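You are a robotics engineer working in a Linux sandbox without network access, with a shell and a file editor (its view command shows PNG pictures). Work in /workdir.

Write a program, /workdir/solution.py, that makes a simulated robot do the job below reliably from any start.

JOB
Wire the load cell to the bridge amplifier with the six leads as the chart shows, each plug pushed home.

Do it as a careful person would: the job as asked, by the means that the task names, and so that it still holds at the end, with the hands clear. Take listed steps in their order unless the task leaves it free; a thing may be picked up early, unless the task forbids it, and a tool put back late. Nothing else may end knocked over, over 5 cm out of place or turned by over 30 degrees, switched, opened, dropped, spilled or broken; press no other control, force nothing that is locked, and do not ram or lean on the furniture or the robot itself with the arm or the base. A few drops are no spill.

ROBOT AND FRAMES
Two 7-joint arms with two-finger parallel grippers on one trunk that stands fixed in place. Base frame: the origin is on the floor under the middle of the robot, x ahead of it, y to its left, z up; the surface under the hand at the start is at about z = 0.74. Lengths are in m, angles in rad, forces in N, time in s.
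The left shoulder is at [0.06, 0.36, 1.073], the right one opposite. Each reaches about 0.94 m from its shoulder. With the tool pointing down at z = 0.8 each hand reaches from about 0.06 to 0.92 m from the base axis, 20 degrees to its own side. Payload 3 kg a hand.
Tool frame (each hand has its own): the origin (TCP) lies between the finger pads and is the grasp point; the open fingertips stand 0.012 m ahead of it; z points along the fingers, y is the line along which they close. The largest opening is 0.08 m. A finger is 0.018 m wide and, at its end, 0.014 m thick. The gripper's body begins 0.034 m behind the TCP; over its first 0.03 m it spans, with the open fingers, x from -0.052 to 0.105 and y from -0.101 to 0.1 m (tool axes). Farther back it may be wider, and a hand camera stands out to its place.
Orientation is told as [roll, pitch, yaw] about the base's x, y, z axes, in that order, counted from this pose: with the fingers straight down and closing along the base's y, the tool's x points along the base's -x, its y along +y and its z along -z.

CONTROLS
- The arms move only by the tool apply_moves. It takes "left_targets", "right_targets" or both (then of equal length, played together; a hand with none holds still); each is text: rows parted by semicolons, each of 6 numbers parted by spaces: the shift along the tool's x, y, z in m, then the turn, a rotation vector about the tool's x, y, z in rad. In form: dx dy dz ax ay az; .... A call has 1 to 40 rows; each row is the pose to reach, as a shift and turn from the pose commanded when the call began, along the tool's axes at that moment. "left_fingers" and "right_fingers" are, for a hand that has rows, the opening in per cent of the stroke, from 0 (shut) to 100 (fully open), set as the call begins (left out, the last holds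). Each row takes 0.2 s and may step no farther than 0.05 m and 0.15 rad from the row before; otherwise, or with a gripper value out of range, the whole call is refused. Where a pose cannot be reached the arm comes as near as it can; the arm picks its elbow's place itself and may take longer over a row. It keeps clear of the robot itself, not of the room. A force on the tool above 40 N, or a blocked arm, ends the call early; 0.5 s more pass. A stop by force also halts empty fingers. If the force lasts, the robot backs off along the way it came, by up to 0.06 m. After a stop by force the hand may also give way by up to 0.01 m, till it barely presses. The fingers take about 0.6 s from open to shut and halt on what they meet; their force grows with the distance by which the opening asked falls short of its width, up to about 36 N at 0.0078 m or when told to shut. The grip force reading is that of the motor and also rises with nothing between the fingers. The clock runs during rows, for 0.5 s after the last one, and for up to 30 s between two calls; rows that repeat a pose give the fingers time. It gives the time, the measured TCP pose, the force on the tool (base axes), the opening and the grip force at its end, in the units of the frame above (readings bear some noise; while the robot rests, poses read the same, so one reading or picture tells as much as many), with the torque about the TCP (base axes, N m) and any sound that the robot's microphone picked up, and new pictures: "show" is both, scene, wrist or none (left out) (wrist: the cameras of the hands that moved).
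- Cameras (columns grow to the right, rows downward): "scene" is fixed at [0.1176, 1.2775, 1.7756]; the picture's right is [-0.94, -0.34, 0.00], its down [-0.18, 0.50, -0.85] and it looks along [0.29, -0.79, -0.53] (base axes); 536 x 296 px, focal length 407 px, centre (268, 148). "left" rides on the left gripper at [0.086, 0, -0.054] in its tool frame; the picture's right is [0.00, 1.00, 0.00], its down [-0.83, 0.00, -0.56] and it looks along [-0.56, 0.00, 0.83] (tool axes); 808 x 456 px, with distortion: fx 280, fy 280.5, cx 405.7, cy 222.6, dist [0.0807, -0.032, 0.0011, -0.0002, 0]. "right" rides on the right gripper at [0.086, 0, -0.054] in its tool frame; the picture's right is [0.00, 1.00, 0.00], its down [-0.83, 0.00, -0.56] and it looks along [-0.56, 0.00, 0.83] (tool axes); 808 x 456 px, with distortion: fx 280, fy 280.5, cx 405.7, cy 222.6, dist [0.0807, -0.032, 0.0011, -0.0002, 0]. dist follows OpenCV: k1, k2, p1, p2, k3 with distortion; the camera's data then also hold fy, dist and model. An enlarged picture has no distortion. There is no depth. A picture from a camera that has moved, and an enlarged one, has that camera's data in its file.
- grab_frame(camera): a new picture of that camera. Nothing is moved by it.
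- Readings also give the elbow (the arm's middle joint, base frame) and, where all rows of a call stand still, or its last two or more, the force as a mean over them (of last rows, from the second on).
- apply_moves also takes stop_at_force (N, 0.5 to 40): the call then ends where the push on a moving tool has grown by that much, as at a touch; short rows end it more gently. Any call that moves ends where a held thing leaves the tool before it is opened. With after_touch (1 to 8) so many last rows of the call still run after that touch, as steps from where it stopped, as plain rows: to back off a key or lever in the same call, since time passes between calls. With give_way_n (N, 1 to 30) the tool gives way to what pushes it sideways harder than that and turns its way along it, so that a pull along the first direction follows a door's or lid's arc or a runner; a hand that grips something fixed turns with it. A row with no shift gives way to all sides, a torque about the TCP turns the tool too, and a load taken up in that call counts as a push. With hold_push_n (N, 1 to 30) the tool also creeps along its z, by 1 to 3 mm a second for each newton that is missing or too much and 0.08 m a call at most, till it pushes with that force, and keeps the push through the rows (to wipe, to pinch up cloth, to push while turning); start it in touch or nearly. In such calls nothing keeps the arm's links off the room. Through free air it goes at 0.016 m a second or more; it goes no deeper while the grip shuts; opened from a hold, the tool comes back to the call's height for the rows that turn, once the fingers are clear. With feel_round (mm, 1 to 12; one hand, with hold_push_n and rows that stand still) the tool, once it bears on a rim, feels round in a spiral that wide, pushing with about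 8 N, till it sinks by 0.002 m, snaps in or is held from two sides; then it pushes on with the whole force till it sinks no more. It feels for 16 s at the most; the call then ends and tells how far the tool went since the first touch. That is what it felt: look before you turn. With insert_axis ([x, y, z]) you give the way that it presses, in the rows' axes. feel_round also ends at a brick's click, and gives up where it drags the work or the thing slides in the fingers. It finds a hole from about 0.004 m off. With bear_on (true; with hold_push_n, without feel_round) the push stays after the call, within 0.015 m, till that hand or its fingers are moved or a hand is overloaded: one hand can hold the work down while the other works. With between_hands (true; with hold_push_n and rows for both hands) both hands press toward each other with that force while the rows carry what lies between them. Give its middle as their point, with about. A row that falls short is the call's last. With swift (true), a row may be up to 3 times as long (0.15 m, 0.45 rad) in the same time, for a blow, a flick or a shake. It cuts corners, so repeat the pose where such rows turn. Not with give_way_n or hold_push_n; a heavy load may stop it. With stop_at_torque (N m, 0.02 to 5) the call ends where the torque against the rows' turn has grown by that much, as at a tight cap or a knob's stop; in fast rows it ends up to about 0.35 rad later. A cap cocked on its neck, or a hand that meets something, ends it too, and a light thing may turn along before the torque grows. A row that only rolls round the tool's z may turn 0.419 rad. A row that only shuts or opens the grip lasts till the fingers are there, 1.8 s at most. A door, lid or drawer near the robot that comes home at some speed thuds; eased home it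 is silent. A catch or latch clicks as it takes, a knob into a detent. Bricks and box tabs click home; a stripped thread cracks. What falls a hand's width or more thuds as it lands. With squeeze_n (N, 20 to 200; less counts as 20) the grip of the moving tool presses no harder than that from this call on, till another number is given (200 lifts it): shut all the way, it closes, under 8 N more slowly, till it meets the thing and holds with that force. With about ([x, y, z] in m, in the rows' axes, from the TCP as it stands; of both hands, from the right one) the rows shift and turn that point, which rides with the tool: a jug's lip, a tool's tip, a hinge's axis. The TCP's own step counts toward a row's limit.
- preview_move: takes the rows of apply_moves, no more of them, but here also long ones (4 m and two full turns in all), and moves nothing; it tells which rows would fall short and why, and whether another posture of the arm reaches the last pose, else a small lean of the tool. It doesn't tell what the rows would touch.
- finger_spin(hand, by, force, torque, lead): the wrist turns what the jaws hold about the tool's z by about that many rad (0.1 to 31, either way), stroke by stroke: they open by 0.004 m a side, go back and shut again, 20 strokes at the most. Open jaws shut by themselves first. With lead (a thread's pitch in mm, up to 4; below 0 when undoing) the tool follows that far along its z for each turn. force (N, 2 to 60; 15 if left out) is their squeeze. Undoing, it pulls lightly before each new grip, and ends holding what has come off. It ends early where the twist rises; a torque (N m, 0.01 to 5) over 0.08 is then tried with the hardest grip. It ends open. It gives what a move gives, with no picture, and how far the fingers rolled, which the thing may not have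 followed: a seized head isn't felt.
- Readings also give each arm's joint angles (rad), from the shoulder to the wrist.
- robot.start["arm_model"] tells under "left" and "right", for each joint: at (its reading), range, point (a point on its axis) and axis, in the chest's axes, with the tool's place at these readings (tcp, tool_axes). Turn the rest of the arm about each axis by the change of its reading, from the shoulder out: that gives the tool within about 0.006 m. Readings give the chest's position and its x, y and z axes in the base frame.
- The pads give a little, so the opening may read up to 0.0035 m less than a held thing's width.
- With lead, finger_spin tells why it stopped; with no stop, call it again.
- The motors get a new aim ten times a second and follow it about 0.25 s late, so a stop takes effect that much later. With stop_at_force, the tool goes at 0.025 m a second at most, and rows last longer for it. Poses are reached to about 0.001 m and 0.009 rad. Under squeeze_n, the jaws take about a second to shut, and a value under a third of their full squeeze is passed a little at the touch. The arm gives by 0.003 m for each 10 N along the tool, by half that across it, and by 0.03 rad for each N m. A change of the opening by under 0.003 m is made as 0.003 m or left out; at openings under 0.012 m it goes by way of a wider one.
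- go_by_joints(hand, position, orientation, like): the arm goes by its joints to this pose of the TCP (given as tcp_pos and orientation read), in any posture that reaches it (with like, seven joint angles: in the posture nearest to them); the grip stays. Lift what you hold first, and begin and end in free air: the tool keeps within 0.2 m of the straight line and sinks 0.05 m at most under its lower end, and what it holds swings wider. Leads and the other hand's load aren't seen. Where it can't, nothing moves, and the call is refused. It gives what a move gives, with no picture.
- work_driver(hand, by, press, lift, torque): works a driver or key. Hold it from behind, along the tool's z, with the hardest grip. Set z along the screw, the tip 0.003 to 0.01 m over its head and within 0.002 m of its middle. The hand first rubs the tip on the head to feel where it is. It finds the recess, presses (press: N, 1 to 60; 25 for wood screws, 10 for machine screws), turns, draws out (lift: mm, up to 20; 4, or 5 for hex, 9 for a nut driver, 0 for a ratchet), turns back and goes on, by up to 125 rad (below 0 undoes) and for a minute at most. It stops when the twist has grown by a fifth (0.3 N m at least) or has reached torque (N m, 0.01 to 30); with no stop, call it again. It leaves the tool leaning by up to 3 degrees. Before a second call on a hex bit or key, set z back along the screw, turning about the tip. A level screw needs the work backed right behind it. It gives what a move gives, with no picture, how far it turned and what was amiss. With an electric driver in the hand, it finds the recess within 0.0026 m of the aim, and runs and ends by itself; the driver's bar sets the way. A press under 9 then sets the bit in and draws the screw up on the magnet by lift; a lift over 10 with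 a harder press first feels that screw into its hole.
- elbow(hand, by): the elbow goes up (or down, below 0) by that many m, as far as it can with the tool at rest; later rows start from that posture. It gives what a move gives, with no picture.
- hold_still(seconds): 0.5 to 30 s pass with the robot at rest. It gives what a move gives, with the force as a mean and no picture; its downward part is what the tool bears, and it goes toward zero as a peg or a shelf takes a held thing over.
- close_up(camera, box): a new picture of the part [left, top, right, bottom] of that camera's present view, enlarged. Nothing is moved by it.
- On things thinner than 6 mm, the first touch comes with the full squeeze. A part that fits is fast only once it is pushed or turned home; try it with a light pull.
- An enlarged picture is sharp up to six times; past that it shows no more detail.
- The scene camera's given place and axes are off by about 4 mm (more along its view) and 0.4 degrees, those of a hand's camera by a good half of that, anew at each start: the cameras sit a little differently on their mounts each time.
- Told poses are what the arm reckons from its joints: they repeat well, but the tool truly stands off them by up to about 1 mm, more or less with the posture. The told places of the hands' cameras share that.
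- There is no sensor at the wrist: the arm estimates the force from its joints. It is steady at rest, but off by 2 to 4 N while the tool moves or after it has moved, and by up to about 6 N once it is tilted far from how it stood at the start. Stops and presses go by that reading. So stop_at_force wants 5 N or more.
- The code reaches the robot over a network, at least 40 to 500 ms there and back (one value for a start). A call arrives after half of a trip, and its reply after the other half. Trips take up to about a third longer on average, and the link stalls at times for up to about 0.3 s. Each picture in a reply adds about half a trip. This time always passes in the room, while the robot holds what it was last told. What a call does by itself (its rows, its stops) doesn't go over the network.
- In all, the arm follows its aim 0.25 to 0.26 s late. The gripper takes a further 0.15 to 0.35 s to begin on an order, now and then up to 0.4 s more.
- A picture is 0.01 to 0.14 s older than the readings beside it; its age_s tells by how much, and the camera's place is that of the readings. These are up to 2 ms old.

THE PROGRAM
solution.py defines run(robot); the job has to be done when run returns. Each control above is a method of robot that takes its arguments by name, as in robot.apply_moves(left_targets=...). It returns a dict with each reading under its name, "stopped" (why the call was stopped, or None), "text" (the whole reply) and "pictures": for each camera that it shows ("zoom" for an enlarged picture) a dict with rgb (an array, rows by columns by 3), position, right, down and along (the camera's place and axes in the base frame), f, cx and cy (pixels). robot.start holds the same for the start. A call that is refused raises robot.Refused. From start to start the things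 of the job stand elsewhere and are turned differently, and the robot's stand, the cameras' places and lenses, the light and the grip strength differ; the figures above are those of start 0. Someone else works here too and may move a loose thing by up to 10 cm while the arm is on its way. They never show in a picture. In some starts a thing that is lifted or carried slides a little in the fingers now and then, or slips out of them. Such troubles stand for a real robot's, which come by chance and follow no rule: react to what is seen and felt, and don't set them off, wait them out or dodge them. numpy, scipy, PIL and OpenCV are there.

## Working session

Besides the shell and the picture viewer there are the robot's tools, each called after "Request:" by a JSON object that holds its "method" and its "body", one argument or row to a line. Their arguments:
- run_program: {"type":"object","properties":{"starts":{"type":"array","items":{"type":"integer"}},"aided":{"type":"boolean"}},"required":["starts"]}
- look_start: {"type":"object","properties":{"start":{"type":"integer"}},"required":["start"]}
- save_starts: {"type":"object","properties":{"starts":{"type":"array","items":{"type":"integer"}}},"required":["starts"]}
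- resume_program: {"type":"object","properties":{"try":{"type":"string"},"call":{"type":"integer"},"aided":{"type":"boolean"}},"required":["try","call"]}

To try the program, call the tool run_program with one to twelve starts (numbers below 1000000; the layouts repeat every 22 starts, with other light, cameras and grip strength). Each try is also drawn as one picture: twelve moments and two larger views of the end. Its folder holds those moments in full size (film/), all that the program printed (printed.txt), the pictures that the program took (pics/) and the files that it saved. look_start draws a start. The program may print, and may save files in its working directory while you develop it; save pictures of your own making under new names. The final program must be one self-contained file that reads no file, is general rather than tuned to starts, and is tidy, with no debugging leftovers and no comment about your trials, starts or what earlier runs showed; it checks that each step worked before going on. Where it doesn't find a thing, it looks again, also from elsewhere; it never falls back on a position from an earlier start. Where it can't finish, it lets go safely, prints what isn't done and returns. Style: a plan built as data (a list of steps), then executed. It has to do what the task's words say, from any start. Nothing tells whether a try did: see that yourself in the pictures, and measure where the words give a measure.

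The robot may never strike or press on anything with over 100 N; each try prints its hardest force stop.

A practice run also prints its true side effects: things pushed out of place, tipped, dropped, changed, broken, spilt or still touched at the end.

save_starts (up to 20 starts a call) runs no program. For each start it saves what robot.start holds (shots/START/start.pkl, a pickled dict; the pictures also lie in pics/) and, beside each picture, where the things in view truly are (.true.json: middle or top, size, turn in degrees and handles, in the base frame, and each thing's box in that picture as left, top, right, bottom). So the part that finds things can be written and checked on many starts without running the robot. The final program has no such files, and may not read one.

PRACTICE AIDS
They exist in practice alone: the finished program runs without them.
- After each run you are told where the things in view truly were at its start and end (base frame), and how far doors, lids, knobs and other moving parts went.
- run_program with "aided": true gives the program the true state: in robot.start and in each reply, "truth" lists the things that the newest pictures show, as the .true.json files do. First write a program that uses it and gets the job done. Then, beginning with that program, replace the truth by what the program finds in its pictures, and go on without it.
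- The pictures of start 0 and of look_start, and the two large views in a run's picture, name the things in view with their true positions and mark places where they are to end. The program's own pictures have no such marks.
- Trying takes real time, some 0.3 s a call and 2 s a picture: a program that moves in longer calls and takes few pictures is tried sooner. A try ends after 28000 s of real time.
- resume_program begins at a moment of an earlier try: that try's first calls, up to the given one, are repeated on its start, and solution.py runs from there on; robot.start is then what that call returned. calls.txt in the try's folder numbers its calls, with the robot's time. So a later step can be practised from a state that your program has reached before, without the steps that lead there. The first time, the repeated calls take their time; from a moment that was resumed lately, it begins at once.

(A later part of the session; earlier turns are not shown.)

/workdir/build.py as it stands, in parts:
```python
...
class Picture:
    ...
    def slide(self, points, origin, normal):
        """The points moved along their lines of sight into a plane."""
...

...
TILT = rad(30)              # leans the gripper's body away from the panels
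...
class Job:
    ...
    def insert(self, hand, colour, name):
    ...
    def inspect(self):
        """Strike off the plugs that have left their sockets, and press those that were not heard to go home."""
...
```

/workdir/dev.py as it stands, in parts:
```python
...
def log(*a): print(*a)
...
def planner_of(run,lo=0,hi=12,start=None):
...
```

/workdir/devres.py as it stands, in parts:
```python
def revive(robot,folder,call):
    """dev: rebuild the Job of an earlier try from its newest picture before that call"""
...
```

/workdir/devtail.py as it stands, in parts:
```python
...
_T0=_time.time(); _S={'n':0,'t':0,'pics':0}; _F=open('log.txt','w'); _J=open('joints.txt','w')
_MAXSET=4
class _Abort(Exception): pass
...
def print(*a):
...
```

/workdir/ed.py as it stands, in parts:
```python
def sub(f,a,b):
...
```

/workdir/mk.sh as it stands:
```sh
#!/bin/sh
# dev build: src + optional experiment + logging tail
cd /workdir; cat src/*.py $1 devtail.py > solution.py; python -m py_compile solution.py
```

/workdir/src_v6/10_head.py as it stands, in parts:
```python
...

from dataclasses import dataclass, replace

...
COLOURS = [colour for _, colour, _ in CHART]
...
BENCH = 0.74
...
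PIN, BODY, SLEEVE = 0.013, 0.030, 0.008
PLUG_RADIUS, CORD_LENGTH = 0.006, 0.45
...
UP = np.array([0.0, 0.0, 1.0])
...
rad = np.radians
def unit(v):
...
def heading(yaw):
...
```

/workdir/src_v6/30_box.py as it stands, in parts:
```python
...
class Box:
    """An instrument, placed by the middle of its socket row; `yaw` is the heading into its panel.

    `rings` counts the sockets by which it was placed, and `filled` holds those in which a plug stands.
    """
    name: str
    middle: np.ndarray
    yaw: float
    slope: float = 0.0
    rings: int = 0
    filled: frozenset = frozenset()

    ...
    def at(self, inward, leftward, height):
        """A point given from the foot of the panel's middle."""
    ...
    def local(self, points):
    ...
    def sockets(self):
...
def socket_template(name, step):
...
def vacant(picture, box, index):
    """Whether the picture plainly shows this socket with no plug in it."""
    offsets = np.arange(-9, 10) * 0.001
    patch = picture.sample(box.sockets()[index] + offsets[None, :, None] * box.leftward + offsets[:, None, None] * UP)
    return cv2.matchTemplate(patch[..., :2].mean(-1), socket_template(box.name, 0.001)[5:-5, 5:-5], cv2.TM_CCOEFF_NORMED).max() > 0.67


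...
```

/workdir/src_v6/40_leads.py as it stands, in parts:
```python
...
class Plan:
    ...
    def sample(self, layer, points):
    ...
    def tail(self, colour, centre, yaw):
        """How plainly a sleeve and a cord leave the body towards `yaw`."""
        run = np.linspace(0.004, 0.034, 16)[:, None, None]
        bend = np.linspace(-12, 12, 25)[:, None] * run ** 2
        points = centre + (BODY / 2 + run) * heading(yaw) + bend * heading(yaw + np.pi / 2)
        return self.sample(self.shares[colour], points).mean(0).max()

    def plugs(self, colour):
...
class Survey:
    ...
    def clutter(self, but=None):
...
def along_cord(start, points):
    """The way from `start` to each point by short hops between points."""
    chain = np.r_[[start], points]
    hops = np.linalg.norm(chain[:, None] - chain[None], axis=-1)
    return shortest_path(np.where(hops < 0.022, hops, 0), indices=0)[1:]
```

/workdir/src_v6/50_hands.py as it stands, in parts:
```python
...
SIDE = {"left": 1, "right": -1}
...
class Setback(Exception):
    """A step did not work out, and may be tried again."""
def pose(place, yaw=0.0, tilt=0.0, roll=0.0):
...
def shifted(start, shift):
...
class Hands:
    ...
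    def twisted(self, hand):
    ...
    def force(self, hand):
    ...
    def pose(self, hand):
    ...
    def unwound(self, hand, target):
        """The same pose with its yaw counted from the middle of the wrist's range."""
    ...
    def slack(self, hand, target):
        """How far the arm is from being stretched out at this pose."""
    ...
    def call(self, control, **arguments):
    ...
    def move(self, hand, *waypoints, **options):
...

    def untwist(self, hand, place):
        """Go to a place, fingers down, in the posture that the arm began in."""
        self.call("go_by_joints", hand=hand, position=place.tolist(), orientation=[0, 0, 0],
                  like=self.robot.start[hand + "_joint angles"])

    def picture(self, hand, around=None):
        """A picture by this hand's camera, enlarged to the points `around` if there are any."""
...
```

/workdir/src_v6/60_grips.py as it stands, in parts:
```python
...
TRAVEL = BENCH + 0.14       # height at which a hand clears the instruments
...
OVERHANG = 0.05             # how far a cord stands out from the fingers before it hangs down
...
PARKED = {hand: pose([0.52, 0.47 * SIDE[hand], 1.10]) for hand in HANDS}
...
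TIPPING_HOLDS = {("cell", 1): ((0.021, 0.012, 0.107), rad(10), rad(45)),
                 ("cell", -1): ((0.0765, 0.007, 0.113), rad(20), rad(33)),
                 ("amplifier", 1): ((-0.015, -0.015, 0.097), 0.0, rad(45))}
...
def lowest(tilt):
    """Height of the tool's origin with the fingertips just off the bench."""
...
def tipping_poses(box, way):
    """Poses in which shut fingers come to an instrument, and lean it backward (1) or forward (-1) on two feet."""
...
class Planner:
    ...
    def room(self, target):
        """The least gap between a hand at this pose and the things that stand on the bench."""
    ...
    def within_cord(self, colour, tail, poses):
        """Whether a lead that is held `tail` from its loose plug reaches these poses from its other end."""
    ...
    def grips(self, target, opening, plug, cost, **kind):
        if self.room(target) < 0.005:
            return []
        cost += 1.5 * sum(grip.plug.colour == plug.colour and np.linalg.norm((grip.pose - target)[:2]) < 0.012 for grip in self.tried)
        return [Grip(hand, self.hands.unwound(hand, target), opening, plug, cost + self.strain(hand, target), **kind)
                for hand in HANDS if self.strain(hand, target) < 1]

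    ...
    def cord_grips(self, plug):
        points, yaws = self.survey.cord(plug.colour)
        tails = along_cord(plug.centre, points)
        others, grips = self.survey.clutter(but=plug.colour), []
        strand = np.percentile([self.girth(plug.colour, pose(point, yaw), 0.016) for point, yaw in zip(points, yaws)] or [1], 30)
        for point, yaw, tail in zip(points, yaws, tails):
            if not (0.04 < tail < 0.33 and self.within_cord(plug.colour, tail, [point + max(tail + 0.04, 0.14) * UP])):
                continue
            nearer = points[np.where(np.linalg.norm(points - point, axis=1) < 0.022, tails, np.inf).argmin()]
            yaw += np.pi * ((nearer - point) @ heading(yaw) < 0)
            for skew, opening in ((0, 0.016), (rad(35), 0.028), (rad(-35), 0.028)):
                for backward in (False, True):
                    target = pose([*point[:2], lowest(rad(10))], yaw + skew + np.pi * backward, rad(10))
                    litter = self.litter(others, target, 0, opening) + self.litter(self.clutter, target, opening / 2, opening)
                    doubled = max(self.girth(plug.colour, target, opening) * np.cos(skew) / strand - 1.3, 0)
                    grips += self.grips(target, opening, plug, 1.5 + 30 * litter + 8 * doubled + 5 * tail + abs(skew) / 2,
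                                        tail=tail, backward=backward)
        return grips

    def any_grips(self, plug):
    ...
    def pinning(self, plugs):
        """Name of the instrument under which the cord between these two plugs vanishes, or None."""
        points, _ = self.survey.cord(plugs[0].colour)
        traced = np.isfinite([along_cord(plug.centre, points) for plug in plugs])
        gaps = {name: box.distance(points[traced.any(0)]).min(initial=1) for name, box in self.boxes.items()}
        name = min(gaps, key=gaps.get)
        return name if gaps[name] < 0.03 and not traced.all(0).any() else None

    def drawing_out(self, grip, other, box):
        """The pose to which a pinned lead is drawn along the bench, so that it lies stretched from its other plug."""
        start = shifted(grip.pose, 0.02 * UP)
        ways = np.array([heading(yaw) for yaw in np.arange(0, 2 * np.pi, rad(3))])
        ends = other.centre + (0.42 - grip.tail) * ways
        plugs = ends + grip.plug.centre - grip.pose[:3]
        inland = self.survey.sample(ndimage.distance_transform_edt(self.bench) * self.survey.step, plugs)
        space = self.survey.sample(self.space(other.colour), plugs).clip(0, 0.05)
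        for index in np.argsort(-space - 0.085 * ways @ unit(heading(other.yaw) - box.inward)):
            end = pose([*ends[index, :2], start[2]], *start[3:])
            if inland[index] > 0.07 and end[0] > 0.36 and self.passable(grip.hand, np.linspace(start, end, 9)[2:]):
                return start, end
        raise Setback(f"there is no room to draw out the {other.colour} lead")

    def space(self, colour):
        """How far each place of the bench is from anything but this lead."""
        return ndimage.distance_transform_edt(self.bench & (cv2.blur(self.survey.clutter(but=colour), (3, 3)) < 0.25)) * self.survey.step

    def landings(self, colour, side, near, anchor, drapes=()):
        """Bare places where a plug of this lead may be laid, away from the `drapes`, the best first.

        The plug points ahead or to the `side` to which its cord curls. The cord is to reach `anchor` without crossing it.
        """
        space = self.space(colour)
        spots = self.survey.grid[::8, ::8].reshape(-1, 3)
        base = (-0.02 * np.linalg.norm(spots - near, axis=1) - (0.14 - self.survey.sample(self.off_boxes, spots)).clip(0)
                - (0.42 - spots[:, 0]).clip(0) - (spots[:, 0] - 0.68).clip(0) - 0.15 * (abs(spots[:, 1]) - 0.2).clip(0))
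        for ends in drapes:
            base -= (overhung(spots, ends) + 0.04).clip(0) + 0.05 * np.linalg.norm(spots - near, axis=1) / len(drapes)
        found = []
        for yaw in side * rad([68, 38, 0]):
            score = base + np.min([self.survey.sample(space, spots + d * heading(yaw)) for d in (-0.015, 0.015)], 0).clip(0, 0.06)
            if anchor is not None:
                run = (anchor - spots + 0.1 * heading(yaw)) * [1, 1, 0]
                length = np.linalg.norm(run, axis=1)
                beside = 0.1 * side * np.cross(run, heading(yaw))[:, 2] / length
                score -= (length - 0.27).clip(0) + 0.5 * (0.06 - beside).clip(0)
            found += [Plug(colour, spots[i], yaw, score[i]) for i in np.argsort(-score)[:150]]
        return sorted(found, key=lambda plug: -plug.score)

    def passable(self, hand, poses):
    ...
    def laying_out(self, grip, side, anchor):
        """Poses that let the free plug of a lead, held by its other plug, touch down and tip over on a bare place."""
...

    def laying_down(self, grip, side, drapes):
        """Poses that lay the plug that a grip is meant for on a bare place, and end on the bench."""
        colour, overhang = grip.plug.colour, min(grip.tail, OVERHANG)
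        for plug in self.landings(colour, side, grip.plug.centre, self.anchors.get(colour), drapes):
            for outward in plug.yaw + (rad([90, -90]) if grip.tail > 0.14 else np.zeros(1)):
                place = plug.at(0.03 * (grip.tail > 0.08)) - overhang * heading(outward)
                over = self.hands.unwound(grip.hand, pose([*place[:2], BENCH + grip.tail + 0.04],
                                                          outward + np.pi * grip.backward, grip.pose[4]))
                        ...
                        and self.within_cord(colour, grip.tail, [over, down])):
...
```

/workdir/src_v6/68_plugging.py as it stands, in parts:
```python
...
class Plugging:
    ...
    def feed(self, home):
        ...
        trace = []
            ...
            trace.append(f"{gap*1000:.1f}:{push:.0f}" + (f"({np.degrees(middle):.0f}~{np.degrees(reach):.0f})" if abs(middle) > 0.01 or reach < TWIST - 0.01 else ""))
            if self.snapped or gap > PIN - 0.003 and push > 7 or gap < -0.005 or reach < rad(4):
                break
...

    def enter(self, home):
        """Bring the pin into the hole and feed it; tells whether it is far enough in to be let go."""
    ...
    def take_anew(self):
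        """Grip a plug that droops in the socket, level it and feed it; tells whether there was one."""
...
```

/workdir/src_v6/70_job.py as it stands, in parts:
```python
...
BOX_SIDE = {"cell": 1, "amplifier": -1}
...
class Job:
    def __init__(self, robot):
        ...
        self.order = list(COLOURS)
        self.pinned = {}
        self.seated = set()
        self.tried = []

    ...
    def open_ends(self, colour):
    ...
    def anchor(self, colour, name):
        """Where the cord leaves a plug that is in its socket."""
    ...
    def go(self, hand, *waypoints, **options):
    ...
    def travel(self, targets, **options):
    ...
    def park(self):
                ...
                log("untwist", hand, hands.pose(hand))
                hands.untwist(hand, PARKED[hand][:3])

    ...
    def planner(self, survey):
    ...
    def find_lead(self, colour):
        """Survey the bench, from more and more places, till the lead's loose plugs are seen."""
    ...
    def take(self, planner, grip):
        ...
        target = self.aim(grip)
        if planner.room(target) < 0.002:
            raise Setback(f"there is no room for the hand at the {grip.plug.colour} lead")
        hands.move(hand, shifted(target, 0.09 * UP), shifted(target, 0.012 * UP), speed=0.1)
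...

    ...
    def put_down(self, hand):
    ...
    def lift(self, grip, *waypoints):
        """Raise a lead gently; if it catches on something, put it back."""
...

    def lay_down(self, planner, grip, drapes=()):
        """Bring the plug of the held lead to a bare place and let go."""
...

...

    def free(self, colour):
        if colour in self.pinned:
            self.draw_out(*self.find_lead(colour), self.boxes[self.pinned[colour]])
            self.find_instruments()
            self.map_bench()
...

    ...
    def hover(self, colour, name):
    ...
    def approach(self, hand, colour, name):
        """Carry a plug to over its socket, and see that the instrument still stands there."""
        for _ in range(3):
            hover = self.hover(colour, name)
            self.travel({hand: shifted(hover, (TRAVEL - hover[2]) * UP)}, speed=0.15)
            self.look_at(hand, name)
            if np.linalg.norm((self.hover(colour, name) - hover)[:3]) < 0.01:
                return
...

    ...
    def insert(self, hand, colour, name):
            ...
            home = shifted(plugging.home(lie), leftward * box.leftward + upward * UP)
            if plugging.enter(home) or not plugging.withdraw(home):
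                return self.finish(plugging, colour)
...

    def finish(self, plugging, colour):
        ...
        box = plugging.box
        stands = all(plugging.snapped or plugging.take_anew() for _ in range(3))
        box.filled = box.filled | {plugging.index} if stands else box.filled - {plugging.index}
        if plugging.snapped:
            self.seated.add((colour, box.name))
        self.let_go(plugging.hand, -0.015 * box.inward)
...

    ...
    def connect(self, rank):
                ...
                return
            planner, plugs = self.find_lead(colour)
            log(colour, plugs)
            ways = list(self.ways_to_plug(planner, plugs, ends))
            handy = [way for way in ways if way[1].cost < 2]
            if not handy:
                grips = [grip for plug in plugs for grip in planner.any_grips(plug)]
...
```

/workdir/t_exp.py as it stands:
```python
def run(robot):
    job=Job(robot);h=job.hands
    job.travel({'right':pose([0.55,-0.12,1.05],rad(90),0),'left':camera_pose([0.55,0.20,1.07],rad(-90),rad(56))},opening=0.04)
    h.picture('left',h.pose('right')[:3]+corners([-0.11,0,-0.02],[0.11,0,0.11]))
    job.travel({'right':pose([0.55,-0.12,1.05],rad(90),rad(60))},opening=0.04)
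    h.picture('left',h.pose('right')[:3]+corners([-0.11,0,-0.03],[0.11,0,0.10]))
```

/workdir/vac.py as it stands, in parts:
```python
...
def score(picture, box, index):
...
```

```bash
cd /workdir && cat > /tmp/e2.py <<'E'
from ed import sub
sub('src/30_box.py','''    offsets = np.arange(-9, 10) * 0.001
    patch = picture.sample(box.sockets()[index] + offsets[None, :, None] * box.leftward + offsets[:, None, None] * UP)
    return cv2.matchTemplate(patch[..., :2].mean(-1), socket_template(box.name, 0.001)[5:-5, 5:-5], cv2.TM_CCOEFF_NORMED).max() > 0.67
''','''    socket, offsets = box.sockets()[index], np.arange(-9, 10) * 0.001
    patch = picture.sample(socket + offsets[None, :, None] * box.leftward + offsets[:, None, None] * UP)
    likeness = cv2.matchTemplate(patch[..., :2].mean(-1), socket_template(box.name, 0.001)[5:-5, 5:-5], cv2.TM_CCOEFF_NORMED).max()
    hidden = unit(picture.slide(socket - BODY * box.inward, socket, box.inward) - socket)
    beside = np.cross(hidden, box.inward)
    panel = picture.sample(socket + np.array([[0.011 * hidden, 0.013 * hidden], [0.0125 * beside, -0.0125 * beside]]))
    return likeness - np.ptp(np.log(panel.mean(1) + 8), axis=0).max() > 0.42
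''')
sub('src/40_leads.py','''        return self.sample(self.shares[colour], points).mean(0).max()
''','''        return (self.sample(self.shares[colour], points).sum(0) / self.sample(self.seen, points).sum(0).clip(7)).max()
''')
sub('src/40_leads.py','''    return shortest_path(np.where(hops < 0.022, hops, 0), indices=0)[1:]
''','''    return shortest_path(np.where(hops < 0.022, hops, 0), indices=0)[1:]


def first_fork(points, ways):
    """The way along a cord to where it first meets itself, so that its strands cannot be told apart."""
    for way in np.arange(0.04, CORD_LENGTH, 0.005):
        level = points[abs(ways - way) < 0.006]
        if len(level) and np.linalg.norm(np.ptp(level, axis=0)) > 0.024:
            return way - 0.03
    return CORD_LENGTH
''')
sub('src/50_hands.py','''    def untwist(self, hand, place):
        """Go to a place, fingers down, in the posture that the arm began in."""
        self.call("go_by_joints", hand=hand, position=place.tolist(), orientation=[0, 0, 0],
                  like=self.robot.start[hand + "_joint angles"])
''','''    def untwist(self, hand, target):
        """Go to a pose through free air, and arrive in the posture that the arm began in."""
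        self.call("go_by_joints", hand=hand, position=target[:3].tolist(), orientation=[0.0, -float(target[4]), float(target[3])],
                  like=self.robot.start[hand + "_joint angles"])
''')
sub('src/70_job.py','hands.untwist(hand, PARKED[hand][:3])','hands.untwist(hand, PARKED[hand])')
# planner
sub('src/60_grips.py','''        if self.room(target) < 0.005:
            return []
        cost += 1.5''','''        room = self.room(target)
        if room < 0.004:
            return []
        cost += 100 * max(0.012 - room, 0)
        cost += 1.5''')
sub('src/60_grips.py','''        others, grips = self.survey.clutter(but=plug.colour), []
''','''        others, fork, grips = self.survey.clutter(but=plug.colour), first_fork(points, tails), []
''')
sub('src/60_grips.py','''                    grips += self.grips(target, opening, plug, 1.5 + 30 * litter + 8 * doubled + 5 * tail + abs(skew) / 2,
                                        tail=tail, backward=backward)
''','''                    cost = 1.5 + 30 * litter + 8 * doubled + 5 * tail + abs(skew) / 2 + 2.5 * (tail > fork)
                    grips += self.grips(target, opening, plug, cost, tail=tail, backward=backward)
''')
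sub('src/60_grips.py','''        return name if gaps[name] < 0.03 and not traced.all(0).any() else None
''','''        stretched = np.linalg.norm(plugs[0].centre - plugs[1].centre) > 0.8 * CORD_LENGTH
        return name if gaps[name] < 0.03 and not traced.all(0).any() and not stretched else None
''')
s=open('/workdir/src/60_grips.py').read()
a=s.index('    def drawing_out');b=s.index('    def space')
s=s[:a]+'''    def drawing_out(self, grip, other, box):
        """Poses from and to which a pinned lead is drawn till it is stretched, and one from which to put it down."""
        start = shifted(grip.pose, 0.02 * UP)
        ways = np.array([heading(yaw) for yaw in np.arange(0, 2 * np.pi, rad(3))])
        places = other.centre + (0.42 - grip.tail) * ways
        ends = [pose([*place[:2], start[2]], *start[3:]) for place in places]
        usable = [index for index, end in enumerate(ends)
                  if end[0] > 0.36 and end[1] < 0.6 and self.passable(grip.hand, np.linspace(start, end, 9)[2:])]
        plugs = places + grip.plug.centre - grip.pose[:3]
        inland = self.survey.sample(ndimage.distance_transform_edt(self.bench) * self.survey.step, plugs) > 0.07
        if not inland[usable].any():
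            raise Setback(f"there is no room to draw out the {other.colour} lead")
        outward = ways @ unit(heading(other.yaw) - box.inward)
        space = self.survey.sample(self.space(other.colour), plugs).clip(0, 0.05)
        return start, *(ends[usable[score[usable].argmax()]] for score in (outward, inland + space + 0.085 * outward))

'''+s[b:]
a=s.index('    def laying_down');
s=s[:a]+'''    def laying_down(self, grip, yaw, side, drapes=()):
        """Poses that lay the plug that a grip is meant for on a bare place, for a hand now turned to `yaw`; or None."""
        colour, overhang = grip.plug.colour, min(grip.tail, OVERHANG)
        for plug in self.landings(colour, side, grip.plug.centre, self.anchors.get(colour), drapes):
            for outward in plug.yaw + (rad([90, -90]) if grip.tail > 0.14 else np.zeros(1)):
                place = plug.at(0.03 * (grip.tail > 0.08)) - overhang * heading(outward)
                over = self.hands.unwound(grip.hand, pose([*place[:2], BENCH + grip.tail + 0.04],
                                                          outward + np.pi * grip.backward, grip.pose[4]))
                down = shifted(over, (overhang - grip.tail) * heading(plug.yaw) + (lowest(over[4]) + 0.002 - over[2]) * UP)
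                if (abs(over[3] - yaw) < rad(190) and self.within_cord(colour, grip.tail, [over, down])
                        and self.passable(grip.hand, [over, down])):
                    log("landing", plug)
                    return over, down
        return None


'''
s=s.replace("side * rad([68, 38, 0])","side * rad([58, 32, 0])")
open('/workdir/src/60_grips.py','w').write(s)

sub('src/70_job.py','''        if planner.room(target) < 0.002:
            raise''','''        if planner.room(target) < 0.003:
            target[3] = grip.pose[3]
        if planner.room(target) < 0.001:
            raise''')
s=open('/workdir/src/70_job.py').read()
a=s.index('    def lay_down');b=s.index('    def free')
s=s[:a]+'''    def laying_down(self, planner, grip, yaw, drapes=()):
        return planner.laying_down(grip, yaw, BOX_SIDE[self.open_ends(grip.plug.colour)[0]], drapes)

    def lay_down(self, grip, over, down):
        """Bring the plug of the held lead to a bare place and let go."""
        start, height = self.hands.pose(grip.hand), max(over[2], TRAVEL)
        self.lift(grip, *(shifted(end, (height - end[2]) * UP) for end in (start, over)))
        self.go(grip.hand, over, shifted(down, 0.012 * UP), speed=0.1)
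        self.put_down(grip.hand)

    def relocate(self, planner, grips, drapes=()):
        """Lay a plug elsewhere, by the best grip with which that can be done."""
        for grip in sorted(grips, key=lambda grip: grip.cost)[:25]:
            if poses := self.laying_down(planner, grip, grip.pose[3], drapes):
                log("relocate", grip)
                self.take(planner, grip)
                return self.lay_down(grip, *poses)
        raise Setback("no hand can get at a lead")

    def lay_out(self, planner, grip, name, curl):
        """Hoist a lead by the plug that is meant for this instrument, and lay its other plug ready."""
        hand, colour = grip.hand, grip.plug.colour
        over, lowered = planner.laying_out(grip, curl, self.anchor(colour, name))
        start = self.hands.pose(hand)
        self.lift(grip, shifted(start, 0.14 * UP), shifted((2 * start + over) / 3, 0.2 * UP), over)
        self.go(hand, lowered, speed=0.1)
        with suppress(self.hands.robot.Refused):    # hoisting may turn the shoulder over, towards its stops
            self.hands.untwist(hand, shifted(self.hover(colour, name), 0.135 * UP - 0.08 * self.boxes[name].inward))

    # ---- getting ready

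    def draw_out(self, planner, plugs, box):
        """Lean the instrument with the right hand while the left one draws the lead out from under it."""
        hands, colour = self.hands, plugs[0].colour
        near, far = sorted(plugs, key=lambda plug: box.local(plug.centre)[0])
        bend = box.local((near.at(-0.19) + far.at(-0.19)) / 2)
        ways = [tipping_poses(box, way) for way in ((1, -1) if bend[0] < 0.06 else (-1, 1)) if (box.name, way) in TIPPING_HOLDS]
        ways = [way for way in ways if all(hands.slack("right", target) > 0.003 for target in way)]
        grips = [grip for plug in plugs for grip in planner.any_grips(plug) if grip.hand == "left"]
        if not (ways and grips):
            raise Setback(f"no hand can get at the {colour} lead")
        clear, touching, leaning = ways[self.stuck.count(colour) % len(ways)]
        grip = min(grips, key=lambda grip: grip.cost - 2 * grip.backward + 1.5 * (grip.plug is far))
        start, end, rest = planner.drawing_out(grip, near if grip.plug is far else far, box)
        log("draw out", plugs, grip, end[:2], rest[:2], bend, len(ways))
        self.take(planner, grip)
        self.go("left", start, speed=0.05)
        self.travel({"right": shifted(clear, 0.05 * UP)}, opening=0)
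        self.go("right", clear, speed=0.02, stop_at_force=8)
        drawn = (hands.move("right", touching, speed=0.003, stop_at_force=30)
                 and hands.move("right", leaning, speed=0.01, stop_at_force=25)
                 and hands.move("left", end, stop_at_force=8))
        log("drawn", drawn, hands.pose("left") - end, hands.force("left"), hands.force("right"))
        hands.move("right", touching, clear, speed=0.01)
        self.travel({"right": PARKED["right"]})
        if drawn:
            del self.pinned[colour]
            hands.move("left", shifted((end + rest) / 2, 0.4 * np.linalg.norm(end - rest) * UP), rest, stop_at_force=8)
        else:
            self.stuck.append(colour)
            hands.move("left", (start + hands.pose("left")) / 2, speed=0.05)
        self.put_down("left")

'''+s[b:]
open('/workdir/src/70_job.py','w').write(s)
sub('src/70_job.py','''        self.pinned = {}
''','''        self.pinned = {}
        self.stuck = []
''')
sub('src/70_job.py','''            self.draw_out(*self.find_lead(colour), self.boxes[self.pinned[colour]])
''','''            planner, plugs = self.find_lead(colour)
            if len(plugs) < 2:
                raise Setback(f"only one {colour} plug is in sight")
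            self.draw_out(planner, plugs, self.boxes[self.pinned[colour]])
''')
sub('src/70_job.py','''            if plugging.enter(home) or not''','''            box.filled |= {plugging.index}
            if plugging.enter(home) or not''')
sub('src/70_job.py','''        stands = all(plugging.snapped or plugging.take_anew() for _ in range(3))
        box.filled = box.filled | {plugging.index} if stands else box.filled - {plugging.index}
        if plugging.snapped:
''','''        for _ in range(3):
            if plugging.snapped or not plugging.take_anew():
                break
        if plugging.snapped:
''')
sub('src/30_box.py','`filled` holds those in which a plug stands','`filled` holds those in which a plug may stand')
sub('src/10_head.py','from dataclasses','from contextlib import suppress\nfrom dataclasses')
sub('src/68_plugging.py','or gap < -0.005 or reach < rad(4):','or gap < -0.005 or reach < rad(4) or abs(aside) > 11:')
E
python /tmp/e2.py && ./mk.sh && cat > /tmp/t1.py <<'E'
from dev import *
for run in sorted(glob.glob('runs/048_start*'))+['047_start%d'%i for i in (7,11,19,20)]+['041_start1','041_start16']:
    run=run.split('/')[-1]
    pl,ps=planner_of(run,0,16)
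    for c in COLOURS:
        plugs=pl.survey.plugs(c)[:2]
        if len(plugs)==2 and (name:=pl.pinning(plugs)):
            box=pl.boxes[name]
            near, far = (pick(plugs, key=lambda plug: box.local(plug.centre)[0]) for pick in (min, max))
            grips = [grip for plug in plugs for grip in pl.any_grips(plug) if grip.hand == "left"]
            grip = min(grips, key=lambda grip: grip.cost - 2 * grip.backward + 1.5 * (grip.plug is far))
            try:
                s,e,r=pl.drawing_out(grip, near if grip.plug is far else far, box)
                print(run,name,plugs,round(grip.tail,2),grip.backward,grip.plug is far,round(grip.cost,2),round(pl.room(grip.pose),3),s[:2],e[:2],r[:2])
            except Setback as t: print(run,c,t)
E
python /tmp/t1.py; grep -h "  push" runs/048_start*/log.txt | sed 's/.*SNAP//; s/.*NO//' | tr -d '[]' | awk '{print ($2<0?-$2:$2)}' | sort -n | tail -5
```

```text
048_start0 cell [<red 0.670,0.259 124d s0.76>, <red 0.708,0.285 124d s0.75>] 0.0 True False 1.0 0.049 [0.6702 0.2589] [0.3684 0.5318] [0.3684 0.0381]
048_start13 cell [<red 0.759,0.338 117d s0.76>, <red 0.719,0.317 117d s0.76>] 0.0 True False 1.0 0.055 [0.7185 0.3168] [0.3953 0.5485] [0.3669 0.188 ]
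048_start15 cell [<red 0.623,0.385 98d s0.77>, <red 0.669,0.391 100d s0.74>] 0.0 True False 1.0 0.1 [0.6231 0.3851] [0.3719 0.0945] [0.3719 0.0945]
048_start15 amplifier [<green 0.617,-0.003 117d s0.79>, <green 0.659,0.015 116d s0.77>] 0.0 True False 1.7 0.02 [ 0.6168 -0.0033] [0.4679 0.3895] [0.4679 0.3895]
048_start21 cell [<red 0.743,0.213 100d s0.74>, <red 0.788,0.221 98d s0.72>] 0.0 True False 1.46 0.007 [0.7427 0.2131] [0.4485 0.4678] [0.3705 0.177 ]
048_start3 cell [<red 0.748,0.254 110d s0.74>, <red 0.792,0.270 108d s0.73>] 0.0 True False 1.7 0.032 [0.7483 0.2539] [0.4281 0.4801] [0.4081 0.4409]
048_start3 amplifier [<green 0.641,-0.031 107d s0.81>, <green 0.686,-0.020 107d s0.80>] 0.0 True False 1.33 0.009 [ 0.6409 -0.0315] [0.4389 0.3202] [0.4389 0.3202]
048_start5 cell [<red 0.795,0.346 94d s0.73>, <red 0.842,0.352 93d s0.70>] 0.08 True False 2.33 0.013 [0.7955 0.27  ] [0.599  0.5948] [0.4987 0.3695]
048_start5 amplifier [<green 0.697,0.017 115d s0.79>, <green 0.740,0.035 113d s0.74>] 0.0 True False 1.7 0.025 [0.6971 0.0168] [0.4585 0.3473] [0.4585 0.3473]
048_start9 amplifier [<green 0.640,-0.022 107d s0.80>, <green 0.684,-0.010 109d s0.77>] 0.0 True False 1.0 0.015 [ 0.6402 -0.0225] [0.4374 0.3295] [0.4374 0.3295]
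047_start7 cell [<red 0.650,0.386 128d s0.83>, <red 0.687,0.414 129d s0.81>] 0.0 True False 1.0 0.077 [0.6497 0.3863] [0.3601 0.15  ] [0.3601 0.15  ]
047_start11 cell [<red 0.779,0.272 87d s0.68>, <red 0.825,0.272 86d s0.66>] 0.0 True False 1.68 0.022 [0.779  0.2725] [0.5443 0.5844] [0.4416 0.4431]
047_start19 cell [<red 0.758,0.257 81d s0.74>, <red 0.805,0.251 79d s0.73>] 0.04 True False 1.7 0.017 [0.752  0.2175] [0.5655 0.5462] [0.4377 0.3493]
047_start20 cell [<red 0.670,0.182 126d s0.75>, <red 0.708,0.207 124d s0.71>] 0.0 True False 1.0 0.048 [0.6696 0.1818] [0.3958 0.4881] [ 0.3681 -0.0398]
041_start1 cell [<red 0.732,0.380 97d s0.77>, <red 0.779,0.384 98d s0.73>] 0.06 True False 1.79 0.029 [0.7325 0.3225] [0.4856 0.5969] [0.4209 0.4407]
041_start16 cell [<red 0.758,0.420 82d s0.67>, <red 0.803,0.412 83d s0.62>] 0.11 True False 2.04 0.024 [0.7355 0.315 ] [0.55   0.5953] [0.4908 0.3955]
2.8
2.8
3.5
7.4
14.8
```

```bash
cd /workdir && cat > /tmp/e3.py <<'E'
from ed import sub
s=open('/workdir/src/60_grips.py').read()
a=s.index('    def drawing_out');b=s.index('    def space')
s=s[:a]+'''    def drawing_out(self, grip, other, box):
        """Poses from and to which a pinned lead is drawn till it is stretched, and one from which to put it down."""
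        start = shifted(grip.pose, 0.02 * UP)

        def best(origin, places, scores):
            for index in np.argsort(-scores)[:np.isfinite(scores).sum()]:
                end = pose([*places[index, :2], start[2]], *start[3:])
                if end[0] > 0.36 and end[1] < 0.6 and self.passable(grip.hand, np.linspace(origin, end, 9)[2:]):
                    return end
            raise Setback(f"there is no room to draw out the {other.colour} lead")

        ways = np.array([heading(yaw) for yaw in np.arange(0, 2 * np.pi, rad(3))])
        end = best(start, other.centre + (0.42 - grip.tail) * ways, ways @ (heading(other.yaw) - box.inward))
        places = np.concatenate([other.centre + (length - grip.tail) * ways for length in (0.42, 0.38, 0.34, 0.3, 0.26)])
        plugs = places + grip.plug.centre - grip.pose[:3]
        inland = self.survey.sample(ndimage.distance_transform_edt(self.bench) * self.survey.step, plugs) > 0.07
        scores = self.survey.sample(self.space(other.colour), plugs).clip(0, 0.05) - 0.3 * np.linalg.norm(places - end[:3], axis=1)
        return start, end, best(end, places, np.where(inland, scores, -np.inf))

'''+s[b:]
open('/workdir/src/60_grips.py','w').write(s)
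sub('src/70_job.py','''hands.move("left", shifted((end + rest) / 2, 0.4 * np.linalg.norm(end - rest) * UP), rest, stop_at_force=8)
        else:
            self.stuck.append(colour)
            hands.move("left", (start + hands.pose("left")) / 2, speed=0.05)
''','''@@
        else:
            self.stuck.append(colour)
        hands.move("left", rest if drawn else (start + hands.pose("left")) / 2, speed=0.05)
''')
sub('src/70_job.py','            @@\n','')
E
python /tmp/e3.py && ./mk.sh && python /tmp/t1.py | sed 's/\[<.*>\]//'
```

```text
048_start0 cell  0.0 True False 1.0 0.049 [0.6702 0.2589] [0.3684 0.5318] [0.4566 0.4484]
048_start13 cell  0.0 True False 1.0 0.055 [0.7185 0.3168] [0.3953 0.5485] [0.4357 0.4436]
048_start15 cell  0.0 True False 1.0 0.1 [0.6231 0.3851] [0.3719 0.0945] [0.3615 0.1681]
048_start15 amplifier  0.0 True False 1.7 0.02 [ 0.6168 -0.0033] [0.4679 0.3895] [0.4679 0.3895]
048_start21 cell  0.0 True False 1.46 0.007 [0.7427 0.2131] [0.4485 0.4678] [0.4497 0.3934]
048_start3 cell  0.0 True False 1.7 0.032 [0.7483 0.2539] [0.4281 0.4801] [0.4081 0.4409]
048_start3 amplifier  0.0 True False 1.33 0.009 [ 0.6409 -0.0315] [0.4389 0.3202] [0.4389 0.3202]
048_start5 cell  0.08 True False 2.33 0.013 [0.7955 0.27  ] [0.599  0.5948] [0.5797 0.3791]
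048_start5 amplifier  0.0 True False 1.7 0.025 [0.6971 0.0168] [0.4585 0.3473] [0.4585 0.3473]
048_start9 amplifier  0.0 True False 1.0 0.015 [ 0.6402 -0.0225] [0.4374 0.3295] [0.4374 0.3295]
047_start7 cell  0.0 True False 1.0 0.077 [0.6497 0.3863] [0.3601 0.15  ] [0.3601 0.15  ]
047_start11 cell  0.0 True False 1.68 0.022 [0.779  0.2725] [0.5443 0.5844] [0.5826 0.4486]
047_start19 cell  0.04 True False 1.7 0.017 [0.752  0.2175] [0.5655 0.5462] [0.5672 0.3567]
047_start20 cell  0.0 True False 1.0 0.048 [0.6696 0.1818] [0.3958 0.4881] [0.4126 0.4462]
041_start1 cell  0.06 True False 1.79 0.029 [0.7325 0.3225] [0.4856 0.5969] [0.5026 0.4427]
041_start16 cell  0.11 True False 2.04 0.024 [0.7355 0.315 ] [0.55   0.5953] [0.5707 0.3996]
```

```bash
cd /workdir && cat devres.py > t_exp.py && cat >> t_exp.py <<'E'
def run(robot):
    job=revive(robot,'048_start5',360);h='left'
    job.hands.untwist(h, shifted(job.hover('yellow','cell'), 0.135 * UP - 0.08 * job.boxes['cell'].inward))
    print(job.hands.reply['text'][:300]);print(job.hands.pose(h),job.hover('yellow','cell'),job.hands.reply['left_joint angles'])
    job.insert(h,'yellow','cell');job.inspect();job.find_lead('yellow')
E
./mk.sh t_exp.py
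```

```text
(no output)
```

Request:
{"method": "resume_program", "body": {
  "try": "048_start5",
  "call": 360,
  "aided": true
}}

```text
start 5: the program crashed; ended at 855 s after 1 calls; force stops 0; side effects: lc yellow lead b is still touched; picture: runs/049_start5/film.png
truly, at the start (base frame, m): red lead middle [0.825, 0.226, 0.775]; red plug middle [0.797, 0.349, 0.746], turned 7.0 degrees; red plug middle [0.844, 0.355, 0.746], turned -175.0 degrees; blue lead middle [0.697, -0.447, 0.744]; blue plug middle [0.601, -0.34, 0.746], turned 15.0 degrees; blue plug middle [0.64, -0.318, 0.746], turned 22.0 degrees; green lead middle [0.773, -0.098, 0.742]; green plug middle [0.696, 0.021, 0.746], turned -159.0 degrees; green plug middle [0.738, 0.039, 0.746], turned -161.0 degrees; white lead middle [0.67, -0.39, 0.743]; white plug middle [0.675, -0.245, 0.746], turned 161.0 degrees; white plug middle [0.721, -0.262, 0.746], turned 7.0 degrees; yellow lead middle [0.647, 0.161, 0.742]; yellow plug middle [0.578, 0.285, 0.746], turned -172.0 degrees; yellow plug middle [0.621, 0.3, 0.746], turned 26.0 degrees; black lead middle [0.623, -0.139, 0.742]
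truly, at the end (base frame, m): red lead middle [0.633, 0.266, 0.743]; red plug middle [0.548, 0.429, 0.746], turned -176.0 degrees; red plug middle [0.816, 0.331, 0.746], turned 128.0 degrees; blue lead middle [0.679, -0.036, 0.769]; blue plug middle [0.786, 0.115, 0.78], turned -93.0 degrees; blue plug middle [0.784, -0.192, 0.78], turned 86.0 degrees; green lead middle [0.572, 0.164, 0.742]; green plug middle [0.459, 0.347, 0.746], turned -159.0 degrees; green plug middle [0.772, 0.107, 0.746], turned 43.0 degrees; white lead middle [0.678, -0.127, 0.754]; white plug middle [0.783, 0.041, 0.78], turned -88.0 degrees; white plug middle [0.775, -0.303, 0.78], turned 82.0 degrees; yellow lead middle [0.505, -0.051, 0.908]; yellow plug middle [0.552, 0.086, 0.747], turned -23.0 degrees; yellow plug middle [0.565, -0.059, 1.1], turned 89.0 degrees; black lead middle [0.67, -0.118, 0.763]
6 seated 0 0 None
Traceback (most recent call last):
  File "solution.py", line 1584, in run
    try: _run(_Proxy(robot))
         ~~~~^^^^^^^^^^^^^^^
  File "solution.py", line 1539, in run
    job.hands.untwist(h, shifted(job.hover('yellow','cell'), 0.135 * UP - 0.08 * job.boxes['cell'].inward))
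    ~~~~~~~~~~~~~~~~~^^^^^^^^^^^^^^^^^^^^^^^^^^^^^^^^^^^^^^^^^^^^^^^^^^^^^^^^^^^^^^^^^^^^^^^^^^^^^^^^^^^^^^
  File "solution.py", line 586, in untwist
    self.call("go_by_joints", hand=hand, position=target[:3].tolist(), orientation=[0.0, -float(target[4]), float(target[3])],
    ~~~~~~~~~^^^^^^^^^^^^^^^^^^^^^^^^^^^^^^^^^^^^^^^^^^^^^^^^^^^^^^^^^^^^^^^^^^^^^^^^^^^^^^^^^^^^^^^^^^^^^^^^^^^^^^^^^^^^^^^^^
  File "solution.py", line 561, in call
    self.reply = getattr(self.robot, control)(**arguments)
                 ~~~~~~~~~~~~~~~~~~~~~~~~~~~~^^^^^^^^^^^^^
  File "solution.py", line 1564, in g
    o=f(**kw); _S['n']+=1; _S['t']=o.get('time',_S['t']); _S['last']=o
Refused: it found no way there; nothing moved
```

```bash
cd /workdir && cat devres.py > t_exp.py && cat >> t_exp.py <<'E'
def run(robot):
    job=revive(robot,'048_start5',360);h='left';H=job.hands
    here=H.pose(h);hov=job.hover('yellow','cell')
    print(here,hov,robot.start['left_joint angles'])
    def attempt(t):
        try: H.untwist(h,t);print('ok',t,H.reply['left_joint angles'],H.reply['time']);return True
        except robot.Refused as e: print('no',t,e)
    any(attempt(t) for t in (shifted(hov,[-0.08,0,0.2]),shifted(hov,[-0.14,0,0.2]),shifted(here,[0.05,0.05,-0.05]),here,pose([0.52,0.1,1.0],0,TILT),pose([0.52,0.2,1.05],0,TILT),pose([0.52,0.2,1.05],0,0)))
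    attempt(shifted(hov,[-0.08,0,0.135]))
E
./mk.sh t_exp.py
```

```text
(no output)
```

Request:
{"method": "resume_program", "body": {
  "try": "048_start5",
  "call": 360
}}

```text
start 5: the program ran to its end; ended at 861 s after 5 calls; force stops 0; side effects: lc yellow lead b is still touched; picture: runs/050_start5/film.png
truly, at the start (base frame, m): red lead middle [0.825, 0.226, 0.775]; red plug middle [0.797, 0.349, 0.746], turned 7.0 degrees; red plug middle [0.844, 0.355, 0.746], turned -175.0 degrees; blue lead middle [0.697, -0.447, 0.744]; blue plug middle [0.601, -0.34, 0.746], turned 15.0 degrees; blue plug middle [0.64, -0.318, 0.746], turned 22.0 degrees; green lead middle [0.773, -0.098, 0.742]; green plug middle [0.696, 0.021, 0.746], turned -159.0 degrees; green plug middle [0.738, 0.039, 0.746], turned -161.0 degrees; white lead middle [0.67, -0.39, 0.743]; white plug middle [0.675, -0.245, 0.746], turned 161.0 degrees; white plug middle [0.721, -0.262, 0.746], turned 7.0 degrees; yellow lead middle [0.647, 0.161, 0.742]; yellow plug middle [0.578, 0.285, 0.746], turned -172.0 degrees; yellow plug middle [0.621, 0.3, 0.746], turned 26.0 degrees; black lead middle [0.623, -0.139, 0.742]
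truly, at the end (base frame, m): red lead middle [0.633, 0.266, 0.743]; red plug middle [0.816, 0.331, 0.746], turned 128.0 degrees; blue lead middle [0.679, -0.036, 0.769]; blue plug middle [0.786, 0.115, 0.78], turned -93.0 degrees; blue plug middle [0.784, -0.192, 0.78], turned 86.0 degrees; green lead middle [0.572, 0.164, 0.742]; green plug middle [0.459, 0.347, 0.746], turned -159.0 degrees; green plug middle [0.772, 0.107, 0.746], turned -44.0 degrees; white lead middle [0.678, -0.127, 0.754]; white plug middle [0.783, 0.041, 0.78], turned -88.0 degrees; white plug middle [0.775, -0.303, 0.78], turned 82.0 degrees; yellow lead middle [0.571, -0.049, 0.818]; yellow plug middle [0.549, 0.084, 0.746], turned -23.0 degrees; yellow plug middle [0.666, 0.006, 0.955], turned 88.0 degrees; black lead middle [0.67, -0.118, 0.763]; black plug middle [0.786, -0.155, 0.78], turned 86.0 degrees
[360] [ 0.5516 -0.059   1.1101 -0.004   0.522   0.0017] [ 0.7329  0.0056  0.8294 -0.0235  0.5236  0.    ] [0.15, -0.014, 0.065, 2.117, 0.002, 1.04, 0.215]
[360] no [ 0.6529  0.0056  1.0294 -0.0235  0.5236  0.    ] it found no way there; nothing moved
[360] no [ 0.5929  0.0056  1.0294 -0.0235  0.5236  0.    ] it found no way there; nothing moved
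[360] no [ 0.6016 -0.009   1.0601 -0.004   0.522   0.0017] it found no way there; nothing moved
[361] ok [ 0.5516 -0.059   1.1101 -0.004   0.522   0.0017] [0.916, 0.099, -0.157, 1.97, -0.504, 0.744, 1.077] 859.4
[362] ok [ 0.6529  0.0056  0.9644 -0.0235  0.5236  0.    ] [0.845, 0.412, -0.318, 1.969, -0.412, 0.358, 0.915] 860.9
6 seated 0 0 None
```

```bash
cd /workdir && cat > /tmp/e4.py <<'E'
from ed import sub
sub('src/70_job.py','''        self.go(hand, lowered, speed=0.1)
        with suppress(self.hands.robot.Refused):    # hoisting may turn the shoulder over, towards its stops
            self.hands.untwist(hand, shifted(self.hover(colour, name), 0.135 * UP - 0.08 * self.boxes[name].inward))
''','''        for target in (lowered, pose([0.52, 0.1 * SIDE[hand], 1.0], 0, TILT)):
            self.go(hand, target, speed=0.1)
            if not self.hands.twisted(hand) or self.hands.untwist(hand, target):    # hoisting may turn the shoulder over
                break
        self.hands.untwist(hand, shifted(self.hover(colour, name), 0.135 * UP - 0.08 * self.boxes[name].inward))
''')
sub('src/50_hands.py','''        """Go to a pose through free air, and arrive in the posture that the arm began in."""
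        self.call("go_by_joints", hand=hand, position=target[:3].tolist(), orientation=[0.0, -float(target[4]), float(target[3])],
                  like=self.robot.start[hand + "_joint angles"])
''','''        """Go to a pose through free air and arrive in the posture that the arm began in, if there is such a way."""
        try:
            self.call("go_by_joints", hand=hand, position=target[:3].tolist(), orientation=[0.0, -float(target[4]), float(target[3])],
                      like=self.robot.start[hand + "_joint angles"])
        except self.robot.Refused:
            log("refused", hand, target, self.reply[hand + "_joint angles"])
            return False
        return True
''')
sub('src/10_head.py','from contextlib import suppress\n','')
sub('devtail.py','_MAXSET=4','_MAXSET=7')
E
python /tmp/e4.py && ./mk.sh
```

```text
(no output)
```

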